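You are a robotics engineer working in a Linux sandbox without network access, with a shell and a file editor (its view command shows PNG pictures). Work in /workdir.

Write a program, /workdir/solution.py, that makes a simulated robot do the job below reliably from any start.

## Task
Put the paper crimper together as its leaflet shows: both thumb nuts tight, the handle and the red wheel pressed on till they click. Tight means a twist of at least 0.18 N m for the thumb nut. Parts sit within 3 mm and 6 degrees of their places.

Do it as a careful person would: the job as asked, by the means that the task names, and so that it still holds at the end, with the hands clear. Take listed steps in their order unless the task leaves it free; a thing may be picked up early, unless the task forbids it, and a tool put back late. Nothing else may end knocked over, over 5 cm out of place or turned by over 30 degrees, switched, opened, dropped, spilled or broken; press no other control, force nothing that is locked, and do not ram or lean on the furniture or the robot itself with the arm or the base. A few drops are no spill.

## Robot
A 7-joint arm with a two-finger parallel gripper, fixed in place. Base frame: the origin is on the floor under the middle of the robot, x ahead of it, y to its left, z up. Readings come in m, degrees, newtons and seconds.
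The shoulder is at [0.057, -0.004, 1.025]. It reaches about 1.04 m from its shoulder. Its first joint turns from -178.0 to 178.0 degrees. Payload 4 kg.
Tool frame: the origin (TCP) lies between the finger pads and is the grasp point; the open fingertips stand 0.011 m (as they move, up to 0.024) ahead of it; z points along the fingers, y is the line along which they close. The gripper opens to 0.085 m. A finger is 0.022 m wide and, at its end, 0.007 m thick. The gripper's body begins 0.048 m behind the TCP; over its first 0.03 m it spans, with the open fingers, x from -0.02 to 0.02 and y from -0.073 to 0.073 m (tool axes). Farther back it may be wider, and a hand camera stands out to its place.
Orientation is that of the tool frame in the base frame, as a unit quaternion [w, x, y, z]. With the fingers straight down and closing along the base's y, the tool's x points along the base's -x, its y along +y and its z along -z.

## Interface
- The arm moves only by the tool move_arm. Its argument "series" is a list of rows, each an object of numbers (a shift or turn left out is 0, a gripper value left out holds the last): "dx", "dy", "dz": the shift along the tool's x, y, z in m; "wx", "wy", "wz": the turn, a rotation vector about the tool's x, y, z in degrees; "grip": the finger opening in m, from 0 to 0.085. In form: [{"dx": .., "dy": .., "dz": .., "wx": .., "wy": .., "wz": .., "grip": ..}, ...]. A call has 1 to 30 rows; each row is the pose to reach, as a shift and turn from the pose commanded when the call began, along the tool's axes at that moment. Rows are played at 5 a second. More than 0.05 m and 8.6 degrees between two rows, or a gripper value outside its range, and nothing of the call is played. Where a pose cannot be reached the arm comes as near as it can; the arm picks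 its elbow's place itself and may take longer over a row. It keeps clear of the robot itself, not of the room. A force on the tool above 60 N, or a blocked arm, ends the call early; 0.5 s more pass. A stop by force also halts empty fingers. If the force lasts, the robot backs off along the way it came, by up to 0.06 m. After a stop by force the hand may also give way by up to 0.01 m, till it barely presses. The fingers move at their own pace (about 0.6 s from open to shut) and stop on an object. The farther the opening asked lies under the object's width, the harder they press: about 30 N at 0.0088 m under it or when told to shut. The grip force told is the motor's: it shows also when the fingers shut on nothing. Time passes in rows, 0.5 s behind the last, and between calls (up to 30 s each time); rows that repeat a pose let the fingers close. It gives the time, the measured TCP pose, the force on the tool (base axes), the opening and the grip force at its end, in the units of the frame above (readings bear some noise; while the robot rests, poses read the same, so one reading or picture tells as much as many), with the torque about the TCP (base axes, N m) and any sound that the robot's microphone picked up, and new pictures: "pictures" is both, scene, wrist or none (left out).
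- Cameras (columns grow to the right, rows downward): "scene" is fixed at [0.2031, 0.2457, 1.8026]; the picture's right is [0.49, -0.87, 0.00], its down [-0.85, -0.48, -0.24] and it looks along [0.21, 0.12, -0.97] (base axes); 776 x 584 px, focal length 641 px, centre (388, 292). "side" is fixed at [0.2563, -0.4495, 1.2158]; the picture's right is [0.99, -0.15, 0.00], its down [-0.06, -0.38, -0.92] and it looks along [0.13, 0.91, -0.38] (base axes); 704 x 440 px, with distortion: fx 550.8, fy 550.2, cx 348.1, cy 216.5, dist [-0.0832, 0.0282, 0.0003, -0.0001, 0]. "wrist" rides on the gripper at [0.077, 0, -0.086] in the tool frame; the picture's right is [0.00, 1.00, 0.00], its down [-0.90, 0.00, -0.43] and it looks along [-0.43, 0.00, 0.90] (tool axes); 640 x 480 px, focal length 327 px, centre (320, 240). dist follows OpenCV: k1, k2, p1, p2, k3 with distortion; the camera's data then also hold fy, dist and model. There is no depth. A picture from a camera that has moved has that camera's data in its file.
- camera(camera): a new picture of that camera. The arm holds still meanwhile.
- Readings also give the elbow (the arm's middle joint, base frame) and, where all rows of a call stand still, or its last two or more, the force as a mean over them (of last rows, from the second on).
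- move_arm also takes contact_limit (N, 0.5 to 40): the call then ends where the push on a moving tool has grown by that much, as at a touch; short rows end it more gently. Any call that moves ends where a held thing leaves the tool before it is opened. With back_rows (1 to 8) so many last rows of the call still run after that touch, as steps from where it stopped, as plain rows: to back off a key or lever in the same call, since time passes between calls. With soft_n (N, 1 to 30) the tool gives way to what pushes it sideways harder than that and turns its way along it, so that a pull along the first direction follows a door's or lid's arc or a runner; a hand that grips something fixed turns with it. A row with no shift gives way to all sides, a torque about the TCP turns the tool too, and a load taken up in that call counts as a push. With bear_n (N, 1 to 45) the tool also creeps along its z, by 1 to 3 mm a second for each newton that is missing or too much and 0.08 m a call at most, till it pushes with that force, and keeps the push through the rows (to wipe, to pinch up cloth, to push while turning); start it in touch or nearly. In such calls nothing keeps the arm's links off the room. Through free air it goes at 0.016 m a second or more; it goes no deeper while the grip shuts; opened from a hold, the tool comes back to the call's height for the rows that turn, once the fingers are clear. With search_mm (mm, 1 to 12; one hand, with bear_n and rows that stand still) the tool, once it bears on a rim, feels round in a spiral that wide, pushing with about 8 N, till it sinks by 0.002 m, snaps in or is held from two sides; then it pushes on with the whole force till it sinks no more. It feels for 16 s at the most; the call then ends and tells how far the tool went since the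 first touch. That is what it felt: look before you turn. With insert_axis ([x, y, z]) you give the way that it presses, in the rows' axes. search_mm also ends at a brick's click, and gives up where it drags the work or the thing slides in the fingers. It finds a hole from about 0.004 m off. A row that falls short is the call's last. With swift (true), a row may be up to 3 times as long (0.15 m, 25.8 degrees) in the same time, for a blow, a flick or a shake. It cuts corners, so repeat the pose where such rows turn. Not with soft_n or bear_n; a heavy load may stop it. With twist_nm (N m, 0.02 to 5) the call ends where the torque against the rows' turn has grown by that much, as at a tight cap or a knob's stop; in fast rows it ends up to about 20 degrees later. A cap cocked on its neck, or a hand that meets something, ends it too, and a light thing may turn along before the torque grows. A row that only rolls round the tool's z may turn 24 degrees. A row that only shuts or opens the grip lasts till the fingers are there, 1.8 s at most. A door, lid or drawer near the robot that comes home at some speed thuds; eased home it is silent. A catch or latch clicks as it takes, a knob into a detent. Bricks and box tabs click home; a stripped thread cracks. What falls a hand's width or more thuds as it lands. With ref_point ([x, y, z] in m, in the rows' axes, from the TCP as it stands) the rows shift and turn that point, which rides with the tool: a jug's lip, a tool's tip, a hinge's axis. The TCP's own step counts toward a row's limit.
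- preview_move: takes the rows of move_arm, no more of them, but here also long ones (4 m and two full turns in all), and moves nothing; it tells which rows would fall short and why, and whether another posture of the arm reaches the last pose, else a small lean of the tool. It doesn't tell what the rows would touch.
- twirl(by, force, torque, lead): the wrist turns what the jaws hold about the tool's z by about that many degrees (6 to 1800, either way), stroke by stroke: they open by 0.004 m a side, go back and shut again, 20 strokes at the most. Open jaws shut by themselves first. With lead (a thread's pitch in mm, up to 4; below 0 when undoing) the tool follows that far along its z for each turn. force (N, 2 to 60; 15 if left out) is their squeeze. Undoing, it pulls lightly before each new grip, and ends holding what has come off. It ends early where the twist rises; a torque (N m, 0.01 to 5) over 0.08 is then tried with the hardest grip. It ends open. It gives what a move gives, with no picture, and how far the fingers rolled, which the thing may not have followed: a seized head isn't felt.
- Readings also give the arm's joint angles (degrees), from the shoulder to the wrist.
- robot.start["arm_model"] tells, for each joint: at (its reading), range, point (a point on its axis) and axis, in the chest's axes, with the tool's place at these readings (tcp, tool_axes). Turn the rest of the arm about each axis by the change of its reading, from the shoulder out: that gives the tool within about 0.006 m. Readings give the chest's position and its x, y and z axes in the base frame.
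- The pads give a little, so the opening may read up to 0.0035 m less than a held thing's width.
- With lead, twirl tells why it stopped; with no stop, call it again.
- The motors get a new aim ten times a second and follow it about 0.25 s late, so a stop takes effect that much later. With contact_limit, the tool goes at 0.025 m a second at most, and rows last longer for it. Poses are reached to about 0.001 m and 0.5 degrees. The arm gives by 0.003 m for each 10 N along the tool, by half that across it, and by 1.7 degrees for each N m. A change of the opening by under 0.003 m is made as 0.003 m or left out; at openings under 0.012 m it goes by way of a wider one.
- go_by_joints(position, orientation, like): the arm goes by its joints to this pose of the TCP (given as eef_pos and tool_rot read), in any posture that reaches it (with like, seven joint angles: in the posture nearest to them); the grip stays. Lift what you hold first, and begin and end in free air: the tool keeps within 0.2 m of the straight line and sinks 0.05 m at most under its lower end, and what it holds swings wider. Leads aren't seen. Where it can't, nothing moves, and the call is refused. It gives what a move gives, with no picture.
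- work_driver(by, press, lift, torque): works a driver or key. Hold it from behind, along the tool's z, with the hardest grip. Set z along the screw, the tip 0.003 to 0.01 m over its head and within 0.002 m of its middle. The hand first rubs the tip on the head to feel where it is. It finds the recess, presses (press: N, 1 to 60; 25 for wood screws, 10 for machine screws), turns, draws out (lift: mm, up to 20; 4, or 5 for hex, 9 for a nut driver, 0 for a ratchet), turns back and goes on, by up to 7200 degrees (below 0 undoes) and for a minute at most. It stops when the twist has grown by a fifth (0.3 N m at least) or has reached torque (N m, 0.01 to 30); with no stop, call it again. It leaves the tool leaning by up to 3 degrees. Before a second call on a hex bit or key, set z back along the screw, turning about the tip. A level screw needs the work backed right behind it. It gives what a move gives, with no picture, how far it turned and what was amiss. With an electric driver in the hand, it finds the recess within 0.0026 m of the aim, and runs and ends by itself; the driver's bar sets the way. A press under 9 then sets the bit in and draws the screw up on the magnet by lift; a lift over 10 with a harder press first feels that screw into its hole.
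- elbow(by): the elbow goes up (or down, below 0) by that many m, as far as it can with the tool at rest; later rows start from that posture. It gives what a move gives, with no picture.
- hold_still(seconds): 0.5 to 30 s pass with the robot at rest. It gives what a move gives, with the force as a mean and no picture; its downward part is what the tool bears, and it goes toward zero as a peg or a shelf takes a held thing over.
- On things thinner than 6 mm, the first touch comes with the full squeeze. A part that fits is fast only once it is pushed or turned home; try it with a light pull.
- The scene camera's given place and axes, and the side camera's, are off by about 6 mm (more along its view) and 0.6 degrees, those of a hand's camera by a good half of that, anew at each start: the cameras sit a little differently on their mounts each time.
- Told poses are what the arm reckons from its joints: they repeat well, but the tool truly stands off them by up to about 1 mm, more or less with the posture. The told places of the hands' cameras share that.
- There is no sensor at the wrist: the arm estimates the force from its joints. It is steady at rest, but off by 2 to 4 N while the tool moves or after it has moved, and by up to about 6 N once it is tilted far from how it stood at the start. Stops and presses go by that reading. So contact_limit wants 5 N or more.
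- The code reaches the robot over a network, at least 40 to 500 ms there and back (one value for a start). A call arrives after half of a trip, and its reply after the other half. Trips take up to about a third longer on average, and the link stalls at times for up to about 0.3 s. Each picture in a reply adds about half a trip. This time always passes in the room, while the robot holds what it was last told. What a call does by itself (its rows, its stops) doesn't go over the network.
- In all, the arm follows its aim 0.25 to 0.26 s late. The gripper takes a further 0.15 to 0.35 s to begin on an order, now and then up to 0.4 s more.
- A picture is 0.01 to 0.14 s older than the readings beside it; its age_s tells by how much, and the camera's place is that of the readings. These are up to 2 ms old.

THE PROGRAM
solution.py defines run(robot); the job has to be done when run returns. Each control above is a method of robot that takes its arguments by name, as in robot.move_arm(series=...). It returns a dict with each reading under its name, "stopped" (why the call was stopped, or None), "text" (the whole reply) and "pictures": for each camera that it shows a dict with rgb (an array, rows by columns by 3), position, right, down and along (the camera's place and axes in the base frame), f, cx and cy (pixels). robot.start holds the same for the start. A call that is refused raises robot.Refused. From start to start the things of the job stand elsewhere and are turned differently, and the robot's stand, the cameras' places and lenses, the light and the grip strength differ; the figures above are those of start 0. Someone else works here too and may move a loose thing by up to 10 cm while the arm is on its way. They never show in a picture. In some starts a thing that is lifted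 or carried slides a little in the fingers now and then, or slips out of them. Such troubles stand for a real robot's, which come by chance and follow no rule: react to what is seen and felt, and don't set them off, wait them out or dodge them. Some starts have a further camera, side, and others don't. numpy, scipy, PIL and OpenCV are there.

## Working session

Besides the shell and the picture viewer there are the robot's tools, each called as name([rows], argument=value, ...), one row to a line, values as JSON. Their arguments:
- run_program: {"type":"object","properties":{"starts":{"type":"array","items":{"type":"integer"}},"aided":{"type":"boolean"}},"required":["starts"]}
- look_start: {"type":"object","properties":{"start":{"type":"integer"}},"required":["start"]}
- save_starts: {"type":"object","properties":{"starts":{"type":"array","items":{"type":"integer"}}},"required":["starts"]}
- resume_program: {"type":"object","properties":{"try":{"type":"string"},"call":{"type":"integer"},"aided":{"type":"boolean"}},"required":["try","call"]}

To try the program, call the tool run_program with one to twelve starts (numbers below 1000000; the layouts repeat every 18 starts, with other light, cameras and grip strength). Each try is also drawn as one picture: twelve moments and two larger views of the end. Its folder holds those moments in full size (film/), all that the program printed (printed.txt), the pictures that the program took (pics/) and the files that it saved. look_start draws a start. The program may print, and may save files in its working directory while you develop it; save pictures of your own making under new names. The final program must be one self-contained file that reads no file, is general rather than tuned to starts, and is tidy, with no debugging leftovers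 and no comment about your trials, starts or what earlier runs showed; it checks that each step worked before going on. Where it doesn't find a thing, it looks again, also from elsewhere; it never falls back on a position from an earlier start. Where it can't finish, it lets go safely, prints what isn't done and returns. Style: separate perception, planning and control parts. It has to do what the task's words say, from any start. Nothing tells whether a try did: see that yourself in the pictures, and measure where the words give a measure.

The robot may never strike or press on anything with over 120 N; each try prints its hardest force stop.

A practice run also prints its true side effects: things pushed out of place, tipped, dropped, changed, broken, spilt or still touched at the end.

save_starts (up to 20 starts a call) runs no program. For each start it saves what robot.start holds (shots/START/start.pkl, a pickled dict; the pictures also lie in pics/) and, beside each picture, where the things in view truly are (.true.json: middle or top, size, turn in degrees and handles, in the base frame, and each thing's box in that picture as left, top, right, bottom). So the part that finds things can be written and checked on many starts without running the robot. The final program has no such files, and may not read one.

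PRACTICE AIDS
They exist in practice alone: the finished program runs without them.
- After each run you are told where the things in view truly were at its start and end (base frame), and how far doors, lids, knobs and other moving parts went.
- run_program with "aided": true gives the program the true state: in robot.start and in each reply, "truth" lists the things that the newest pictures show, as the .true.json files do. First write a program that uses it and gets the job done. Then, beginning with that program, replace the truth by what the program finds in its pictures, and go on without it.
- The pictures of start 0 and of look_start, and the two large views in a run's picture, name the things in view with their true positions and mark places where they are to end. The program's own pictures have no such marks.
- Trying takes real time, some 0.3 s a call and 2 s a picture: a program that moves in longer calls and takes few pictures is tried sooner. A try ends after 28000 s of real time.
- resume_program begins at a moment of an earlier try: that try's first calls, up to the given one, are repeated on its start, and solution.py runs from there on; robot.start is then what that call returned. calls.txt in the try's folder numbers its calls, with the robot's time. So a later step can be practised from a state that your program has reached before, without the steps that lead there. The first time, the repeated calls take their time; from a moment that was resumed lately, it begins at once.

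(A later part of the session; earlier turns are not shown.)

```bash
cd /workdir && ls -la . p v src && cat p/1_geometry.py
```

```text
.:
total 48
drwxr-xr-x  9 agent agent 4096 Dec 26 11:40 .
drwxr-xr-x 22 root  root  4096 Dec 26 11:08 ..
drwxr-xr-x  2 agent agent 4096 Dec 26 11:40 p
drwxr-xr-x  2 agent agent 4096 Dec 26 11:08 pics
drwxr-xr-x  5 agent agent 4096 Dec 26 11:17 runs
drwxr-xr-x 40 agent agent 4096 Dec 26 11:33 shots
-rw-r--r--  1 agent agent 4506 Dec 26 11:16 solution.py
drwxr-xr-x  2 agent agent 4096 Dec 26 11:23 src
drwxr-xr-x  3 agent agent 4096 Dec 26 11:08 start0
drwxr-xr-x  2 agent agent 4096 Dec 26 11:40 v

p:
total 52
drwxr-xr-x 2 agent agent  4096 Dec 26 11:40 .
drwxr-xr-x 9 agent agent  4096 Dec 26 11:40 ..
-rw-r--r-- 1 agent agent 10125 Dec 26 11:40 1_geometry.py
-rw-r--r-- 1 agent agent  8729 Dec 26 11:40 2_kit.py
-rw-r--r-- 1 agent agent 18688 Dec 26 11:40 3_perception.py

src:
total 24
drwxr-xr-x 2 agent agent 4096 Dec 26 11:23 .
drwxr-xr-x 9 agent agent 4096 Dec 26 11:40 ..
-rw-r--r-- 1 agent agent 2775 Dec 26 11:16 base.py
-rw-r--r-- 1 agent agent 1731 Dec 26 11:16 e1.py
-rw-r--r-- 1 agent agent 7306 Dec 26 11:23 g0.py

v:
total 15720
drwxr-xr-x 2 agent agent    4096 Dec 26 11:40 .
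drwxr-xr-x 9 agent agent    4096 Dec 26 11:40 ..
-rw-r--r-- 1 agent agent 2986961 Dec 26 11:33 a.png
-rw-r--r-- 1 agent agent 3444376 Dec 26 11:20 b.png
-rw-r--r-- 1 agent agent 1189857 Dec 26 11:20 c.png
-rw-r--r-- 1 agent agent    5286 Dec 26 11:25 cal.py
-rw-r--r-- 1 agent agent    1703 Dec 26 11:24 cal1.py
-rw-r--r-- 1 agent agent    3331 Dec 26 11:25 cal2.py
-rw-r--r-- 1 agent agent     894 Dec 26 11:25 cal3.py
-rw-r--r-- 1 agent agent     720 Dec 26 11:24 crop.py
-rw-r--r-- 1 agent agent    1694 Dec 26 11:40 lib.py
-rw-r--r-- 1 agent agent 2663592 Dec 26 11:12 m0.png
-rw-r--r-- 1 agent agent 2883931 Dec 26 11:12 m1.png
-rw-r--r-- 1 agent agent 2857638 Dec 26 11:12 m2.png
-rw-r--r-- 1 agent agent     915 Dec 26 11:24 par1.json
-rw-r--r-- 1 agent agent     576 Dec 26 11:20 pk.py
-rw-r--r-- 1 agent agent     987 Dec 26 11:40 t1.py
-rw-r--r-- 1 agent agent    1703 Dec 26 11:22 tri.py
-rw-r--r-- 1 agent agent     685 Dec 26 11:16 up.py
"""Assembles the paper crimper as its leaflet shows.

The program has six parts: geometry, the kit (the parts' forms and places), perception (finding things in pictures
and fitting their edges), planning (grasps and paths), control (the arm's moves) and the job that ties them together.
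Lengths are in m and angles in degrees, but for the parts' drawings, which are in mm.
"""
import itertools
from functools import lru_cache

import cv2
import numpy as np
from scipy import ndimage
from scipy.spatial.transform import Rotation

# ======================================================================================================================
# Geometry
# ======================================================================================================================

MM = 1e-3
X, Y, Z = np.eye(3)


def unit(v):
    v = np.asarray(v, float)
    return v / np.maximum(np.linalg.norm(v, axis=-1, keepdims=True), 1e-12)


def turn(axis, degrees):
    return Rotation.from_rotvec(unit(axis) * np.radians(degrees)).as_matrix()


def angle_between(a, b):
    return float(np.degrees(np.arccos(np.clip(unit(a) @ unit(b), -1, 1))))


def angle_about(axis, a, b):
    return float(np.degrees(np.arctan2(np.cross(a, b) @ axis, a @ b)))


def swing(a, b):
    """The least rotation that lays direction a onto direction b."""
    return turn(np.cross(a, b), angle_between(a, b))


def ramp(value, low, high):
    return np.clip((value - low) / (high - low), 0, 1)


class Pose:
    """A rigid placement: position p and rotation matrix R."""

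    def __init__(self, p=(0, 0, 0), R=None):
        self.p = np.array(p, float)
        self.R = np.eye(3) if R is None else np.array(R, float)

    def __matmul__(self, other):
        if isinstance(other, Pose):
            return Pose(self.p + self.R @ other.p, self.R @ other.R)
        return np.asarray(other, float) @ self.R.T + self.p

    def inv(self):
        return Pose(-self.R.T @ self.p, self.R.T)

    def shifted(self, by):
        return Pose(self.p + by, self.R)

    def nudged(self, step):
        """Shifted by step[:3] and turned about its own origin by the rotation vector step[3:]."""
        return Pose(self.p + step[:3], Rotation.from_rotvec(step[3:]).as_matrix() @ self.R)

    def offset_from(self, other):
        """The step that nudges the other pose onto this one."""
        return np.r_[self.p - other.p, Rotation.from_matrix(self.R @ other.R.T).as_rotvec()]

    def distance(self, other):
        """How far it is from the other pose, in m and in degrees."""
        step = self.offset_from(other)
        return float(np.linalg.norm(step[:3])), float(np.degrees(np.linalg.norm(step[3:])))

    @property
    def yaw(self):
        return float(np.degrees(np.arctan2(self.R[1, 0], self.R[0, 0])))


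def spread(half, spacing):
    count = max(1, int(2 * half / spacing + 0.1))
    return (np.arange(count) + 0.5) / count * 2 * half - half


def ring(a, b, count):
    """Outward directions and tangents round a circle in the plane of a and b."""
    return [(a * np.cos(t) + b * np.sin(t), b * np.cos(t) - a * np.sin(t))
            for t in (np.arange(count) + 0.5) * 2 * np.pi / count]


class Solid:
    """A box, or with an axis a cylinder, that lies along its part's axes. It is drawn in mm."""

    def __init__(self, x, y, z, axis=None, bevel=0.0, drawn=True):
        span = np.sort(np.array([x, y, z], float), axis=1) * MM
        self.centre, self.half = span.mean(1), (span[:, 1] - span[:, 0]) / 2
        self.axis, self.bevel, self.drawn = axis, bevel * MM, drawn
        self.across = None if axis is None else [(axis + 1) % 3, (axis + 2) % 3]
        if axis is None:
            corners = np.array(list(itertools.product((-1, 1), repeat=3)))
        else:
            corners = np.array([out + end * np.eye(3)[axis] for out, _ in ring(*np.eye(3)[self.across], 24)
                                for end in (-1, 1)])
        self.corners = self.centre + corners * self.half

    def distance(self, points):
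        """Signed distances of points from the surface, below zero inside."""
        q = points - self.centre
        if self.axis is None:
            q = np.abs(q) - self.half
        else:
            q = np.stack([np.abs(q[:, self.axis]) - self.half[self.axis],
                          np.linalg.norm(q[:, self.across], axis=1) - self.half[self.across[0]]], 1)

    def hides(self, eye, points):
        """Which of the sight lines from the eye to the points pass through the solid."""
        o, d = eye - self.centre, points - eye
        d = np.where(np.abs(d) < 1e-12, 1e-12, d)
        half = np.maximum(self.half - 0.3 * MM - 0.45 * self.bevel, 1e-5)
        a, b = (-half - o) / d, (half - o) / d
        enter, leave = np.minimum(a, b).max(1), np.maximum(a, b).min(1)
        if self.axis is not None:
            o, d, radius = o[self.across], d[:, self.across], half[self.across[0]]
            dd, do = (d ** 2).sum(1), d @ o
            root = np.sqrt(np.maximum(do ** 2 - dd * (o @ o - radius ** 2), 0))
            enter, leave = np.maximum(enter, (-do - root) / dd), np.minimum(leave, (-do + root) / dd)
        return (enter < leave) & (enter < 1) & (leave > 0)

    def skin(self, spacing):
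        """Points all over the surface."""
        counts = np.ceil(2 * self.half / spacing).astype(int) + 1
        grid = np.stack(np.meshgrid(*[np.linspace(-1, 1, n) for n in counts]), -1).reshape(-1, 3)
        grid = grid[np.abs(grid).max(1) == 1]
        if self.axis is not None:
            flat = grid[:, self.across]
            grid[:, self.across] = unit(flat) * np.abs(flat).max(1, keepdims=True)
        return self.centre + grid * self.half

    def edges(self, spacing):
        """Rows of: point inside the bevel, tangent, the two faces' normals, bevel radius, side of a cylinder."""
        rows, bevel = [], self.bevel
        for k in range(3) if self.axis is None else [self.axis]:
            along, a, b = np.roll(np.eye(3), -k, axis=0)
            steps = spread(self.half[k] - bevel, spacing)
            if self.axis is None:
                for na, nb in ((a, b), (a, -b), (-a, b), (-a, -b)):
                    core = self.centre + (na + nb) * (self.half - bevel)
                    rows += [np.r_[core + t * along, along, na, nb, bevel, 0] for t in steps]
                continue
            radius = self.half @ a
            rows += [np.r_[self.centre + t * along, along, a, b, radius, side] for t in steps for side in (-1, 1)]
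            for out, tangent in ring(a, b, max(12, int(2 * np.pi * radius / spacing))):
                for end in (along, -along):
                    core = self.centre + end * (self.half[k] - bevel) + out * (radius - bevel)
                    rows.append(np.r_[core, tangent, end, out, bevel, 0])
        return np.array(rows)


def rod(axis, span, diameter, at=(0, 0), **options):
    """A cylinder along an axis; at gives its place along the other two axes, in their order."""
    spans = [(c - diameter / 2, c + diameter / 2) for c in at]
    spans.insert(axis, span)
    return Solid(*spans, axis=axis, **options)


def hole(centre, normal, diameter):
    """The rim of a hole in a face, as edge rows."""
    return [np.r_[(np.array(centre) + out * diameter / 2) * MM, tangent, normal, normal, 0, 0]
            for out, tangent in ring(np.roll(normal, 1), np.roll(normal, 2), 20)]


def line(start, end, normal):
    """A line on a face, as edge rows."""
    start, end = np.array(start) * MM, np.array(end) * MM
    tangent = unit(end - start)
    return [np.r_[(start + end) / 2 + t * tangent, tangent, normal, normal, 0, 0]
            for t in spread(np.linalg.norm(end - start) / 2, 2 * MM)]


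class Shape:
    """A thing's form: its solids and the edges that a camera can see on it."""

    def __init__(self, solids, marks=(), spacing=2.0):
        self.solids = solids
        self.corners = np.vstack([solid.corners for solid in solids])
        self.centre = (self.corners.min(0) + self.corners.max(0)) / 2
        self.radius = np.linalg.norm(self.corners - self.centre, axis=1).max()
        rows = [np.array(marks).reshape(-1, 14)]
        for solid in (s for s in solids if s.drawn):
            edges = solid.edges(spacing * MM)
            a, b = edges[:, 6:9], edges[:, 9:12]
            corner = edges[:, :3] + (a + b) * edges[:, 12:13]
            joined = np.zeros(len(edges), bool)
            for other, probe in itertools.product(solids, (a - b, b - a)):
                if other is not solid:
                    joined |= other.distance(corner + 0.4 * MM * probe) < 0
            rows.append(edges[~joined | (edges[:, 13] != 0)])
        self.edges = np.vstack(rows)

    def outline(self, eye):
        """The edge points that face the eye, their outward directions, and which of them are silhouette."""
        e = self.edges
        core, tangent, a, b, radius, side = e[:, :3], e[:, 3:6], e[:, 6:9], e[:, 9:12], e[:, 12:13], e[:, 13]
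        sight = unit(eye - core)
        facing_a, facing_b = (a * sight).sum(1), (b * sight).sum(1)
        out = np.cross(tangent, sight)
        crosswise = np.linalg.norm(out, axis=1) > 0.2
        out = unit(out) * np.where(side != 0, side, np.where((out * (a + b)).sum(1) < 0, -1, 1))[:, None]
        silhouette = (side != 0) | ((facing_a > 0) != (facing_b > 0))
        points = core + radius * np.where(silhouette[:, None], out, unit(a + b))
        keep = crosswise & (silhouette | (np.minimum(facing_a, facing_b) > 0.15))
        keep[keep] = ~self.hides(eye, points[keep])
        return points[keep], tangent[keep], out[keep], silhouette[keep]

    def hides(self, eye, points):
        hidden = np.zeros(len(points), bool)
        for solid in self.solids:
            hidden |= solid.hides(eye, points)
        return hidden

    def distance(self, points):
        return np.min([solid.distance(points) for solid in self.solids], axis=0)

    @lru_cache(maxsize=None)
    def skin(self, spacing):
        return np.vstack([solid.skin(spacing) for solid in self.solids])
```

```bash
cd /workdir && cat p/2_kit.py
```

```text
# ======================================================================================================================
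# The kit and the hand
# ======================================================================================================================
# The frame's x runs along the rollers toward the wheel, its y away from the red stripe, its z up from the bench.

BENCH = 0.74
TRAY_FLOOR = 4 * MM
TRAY_RIM = 12 * MM
THREAD_PITCH_MM = 1.0
SIDES = (1, -1)
CORNERS = list(itertools.product(SIDES, SIDES))
LEVEL = np.eye(3)


class Grip:
    """A way to hold a part: the line of closing, the point between the pads, the width there, and how far past
    that point the fingertips may reach, best first. Measures are in mm."""

    def __init__(self, closing, centre, width, bites, cost=0.0):
        self.closing, self.centre, self.width = closing, np.array(centre) * MM, width * MM
        self.bites, self.cost = np.array(bites) * MM, cost


class Kind:
    """A sort of thing. rests are the ways in which it can lie, the usual ones first; flips are the axes about which
    half a turn leaves it the same, and axis is the one that it is round about."""

    def __init__(self, name, colour, shape, rests=(LEVEL,), flips=(), axis=None, grips=()):
        self.name, self.colour, self.shape, self.rests = name, colour, shape, rests
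        self.axis, self.grips = axis, grips
        self.flips = [LEVEL] + [turn(flip, 180) for flip in flips]

    def twins(self, step=15):
        """The rotations that leave it the same."""
        rolls = [LEVEL] if self.axis is None else [turn(self.axis, a) for a in range(0, 360, step)]
        return [flip @ roll for flip in self.flips for roll in rolls]

    def nearest_twin(self, pose, like):
        """Of the poses that show the thing just as pose does, the one that is turned least from like."""
        twins = []
        for flip in self.flips:
            R = pose.R @ flip
            if self.axis is not None:
                R = swing(like.R @ self.axis, R @ self.axis) @ like.R
            twins.append(Pose(pose @ self.shape.centre - R @ self.shape.centre, R))
        return min(twins, key=lambda twin: twin.distance(like)[1])

    def yaws(self, rest, step):
        """The turns about the vertical that differ from each other when it lies that way."""
        if self.axis is not None and abs(Z @ rest @ self.axis) > 0.99:
            return [0.0]
        lying, turned = Pose(R=rest), Pose(R=turn(Z, 180) @ rest)
        return np.arange(0, 180 if self.nearest_twin(turned, lying).distance(lying)[1] < 1 else 360, step)

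    def resting(self, rest, yaw, place, floor):
        """Its pose when it lies on a floor with its middle over a place."""
        R = turn(Z, yaw) @ rest
        return Pose(np.r_[place[:2] - (R @ self.shape.centre)[:2], floor - (self.shape.corners @ R[2]).min()], R)


class Thing:
    """One thing of a kind, at a pose in the base frame."""

    def __init__(self, kind, pose, quality=1.0):
        self.kind, self.pose, self.quality = kind, pose, quality

    @property
    def centre(self):
        return self.pose @ self.kind.shape.centre

    @property
    def foot(self):
        return (self.pose @ self.kind.shape.corners)[:, 2].min()


def frame_shape():
    solids = [Solid((-95, 95), (-74.4, 74.4), (2.2, 11.9), bevel=1.4)]
    solids += [Solid((s * 68, s * 79.8), (-8.5, 8.5), (11.9, 34.4), bevel=1.4) for s in SIDES]
    for s, t in CORNERS:
        solids += [Solid((s * 68, s * 79.8), (t * 8.5, t * 26.6), (11.9, 107), bevel=1.4),
                   rod(2, (11.9, 54), 11.8, (s * 50, t * 47)),
                   rod(2, (54, 65.6), 5.7, (s * 50, t * 47), bevel=1.5),
                   rod(2, (107, 128.8 if s == t else 114.2), 5.6, (s * 74, t * 18), bevel=1.5, drawn=s != t)]
    stripe = [(-30, -73.4, 11.9), (-30, -62.1, 11.9), (30, -62.1, 11.9), (30, -73.4, 11.9)]
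    return Shape(solids, [row for a, b in zip(stripe, stripe[1:]) for row in line(a, b, Z)], spacing=3)


def tray_shape(length, width):
    x, y, top = length / 2, width / 2, TRAY_RIM / MM
    solids = [Solid((-x + 1, x - 1), (-y + 1, y - 1), (0, TRAY_FLOOR / MM), drawn=False)]
    for s in SIDES:
        solids += [Solid((s * x, s * (x - 4)), (-y, y), (0, top), bevel=1.5),
                   Solid((-x, x), (s * y, s * (y - 4)), (0, top), bevel=1.5)]
    return Shape(solids, spacing=8)


def roller_shape(body, extra=()):
    return Shape([body, *[rod(0, (s * 60, s * 84.6), 15.8, bevel=0.5) for s in SIDES], *extra])


UPSIDE_DOWN, ON_SIDE, ON_END = turn(X, 180), turn(X, 90), turn(Y, 90)

FRAME = Kind("frame", "teal", frame_shape())
TRAYS = [Kind("fittings tray", "blue", tray_shape(280, 290), flips=[Z]),
         Kind("roller tray", "blue", tray_shape(250, 270), flips=[Z])]
FLUTED = Kind("fluted roller", "steel",
              roller_shape(rod(0, (-60.5, 60.5), 35.8, bevel=0.3), [rod(0, (84.6, 105.4), 9.4, bevel=1.5)]),
              axis=X, grips=[Grip(Y, (2, 0, 0), 35, (13, 10, 7))])
RUBBER = Kind("rubber roller", "red", roller_shape(rod(0, (-62.6, 62.6), 35.9, bevel=3.6)),
              flips=[Z], axis=X, grips=[Grip(Y, (0, 0, 0), 35, (13, 10, 7))])
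TABLE = Kind("feed table", "white",
             Shape([Solid((-43, 43), (-23, 23), (0, 4.7))] + [Solid((s * 43, s * 57), (-23, 23), (0, 17.8)) for s in SIDES],
                   [row for s in SIDES for row in hole((s * 50, 0, 17.8), Z, 6.8) + hole((s * 50, 0, 0), -Z, 6.8)]),
             rests=(LEVEL, UPSIDE_DOWN, ON_SIDE), flips=[Z],
             grips=[Grip(X, (s * 50, 0, 11), 14, (5, 3, 1)) for s in SIDES])
BLOCK = Kind("bearing block", "gold",
             Shape([Solid((-6.8, 6.8), (-7.9, 7.9), (0, 20), bevel=0.5)]
                   + [Solid((s * 6.8, s * 9.8), (-12.9, 12.9), (0, 20), bevel=1) for s in SIDES], spacing=1.5),
             rests=(LEVEL, ON_END, ON_SIDE), flips=[X, Y, Z],
             grips=[Grip(X, (0, 0, 10), 19.6, (5, 3, 1)), Grip(Y, (0, 0, 10), 25.8, (6, 4, 2), cost=1),
                    Grip(Z, (0, 0, 10), 20, (5, 3, 1), cost=1)])
BRIDGE = Kind("bridge plate", "teal",
              Shape([Solid((-82.9, 82.9), (-27, 27), (0, 7.9))] + [rod(2, (7.9, 16.5), 6, (s * 28, 0), bevel=1.5) for s in SIDES],
                    [row for s, t in CORNERS
                     for row in hole((s * 74, t * 18, 7.9), Z, 7.3) + hole((s * 74, t * 18, 0), -Z, 7.3)]),
              rests=(LEVEL, UPSIDE_DOWN), flips=[Z], grips=[Grip(Y, (0, 0, 4), 54, (8, 5, 3.3))])
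NUT = Kind("thumb nut", "black",
           Shape([rod(2, (4.9, 16), 25.4, bevel=0.3), rod(2, (0, 4.9), 15.4)],
                 hole((0, 0, 16), Z, 6.4) + hole((0, 0, 0), -Z, 6.4), spacing=1.5),
           rests=(LEVEL, UPSIDE_DOWN, ON_SIDE), axis=Z, grips=[Grip(X, (0, 0, 10.5), 26, (7, 5, 3))])
HANDLE = Kind("carrying handle", "black",
              Shape([Solid((-34.9, 34.9), (-7, 7), (24.2, 35.7), bevel=2.4)]
                    + [Solid((s * 21.1, s * 34.9), (-7, 7), (0, 24.2)) for s in SIDES]),
              rests=(LEVEL, ON_SIDE, UPSIDE_DOWN), flips=[Z],
              grips=[Grip(X, (0, 0, 22), 70, (8, 5, 2, 0)), Grip(Y, (0, 0, 30), 14, (9, 6, 3), cost=0.3)])
WHEEL = Kind("turning wheel", "red", Shape([rod(2, (8.5, 26), 46.3, bevel=3), rod(2, (0, 8.5), 20)], hole((0, 0, 0), -Z, 10)),
             rests=(LEVEL, UPSIDE_DOWN, ON_SIDE), axis=Z, grips=[Grip(X, (0, 0, 17.5), 47, (10, 7, 4))])

KIT = {FLUTED: 1, RUBBER: 1, TABLE: 2, BLOCK: 4, BRIDGE: 1, NUT: 2, HANDLE: 1, WHEEL: 1}

FULL_OPENING = 0.085
CAMERA_MOUNT = Pose((0.0772, 0, -0.0861), turn(Y, -25.5) @ turn(Z, 90))


def fingertip(gap):
    """How far the fingertips stand ahead of the TCP at this opening."""
    return (np.sqrt(57.1 ** 2 - (gap / MM / 2 - 5) ** 2) - 31.9) * MM


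@lru_cache(maxsize=None)
def hand_shapes(gap_mm):
    """The pads, the rest of the fingers, and the hand's body with its camera, in the tool frame."""
    half, tip = gap_mm / 2, fingertip(gap_mm * MM) / MM
    pads, links = [], []
    for s in SIDES:
        pads.append(Solid((-11, 11), (s * half, s * (half + 7)), (tip - 38, tip), drawn=False))
        links += [Solid((-8, 8), (s * (half + 7), s * (half + 14)), (tip - 38, tip - 7), drawn=False),
                  Solid((-14, 14), (s * (half + 2), s * (half + 33)), (tip - 58, tip - 35), drawn=False),
                  Solid((-20, 20), (s * (half + 2), s * (half + 16)), (-60, tip - 40), drawn=False)]
    body = [Solid((-20, 20), (-73, 73), (-80, -48), drawn=False), rod(2, (-145, -66), 78, drawn=False),
            rod(2, (-330, -145), 94, drawn=False), Solid((62, 118), (-21, 21), (-130, -78), drawn=False)]
    return Shape(pads), Shape(links), Shape(body)


OPEN_PADS = Shape([Solid((-11.1, 11.1), (s * 43, s * 49.7), (-26.1, 11.7)) for s in SIDES], spacing=1.5)
```

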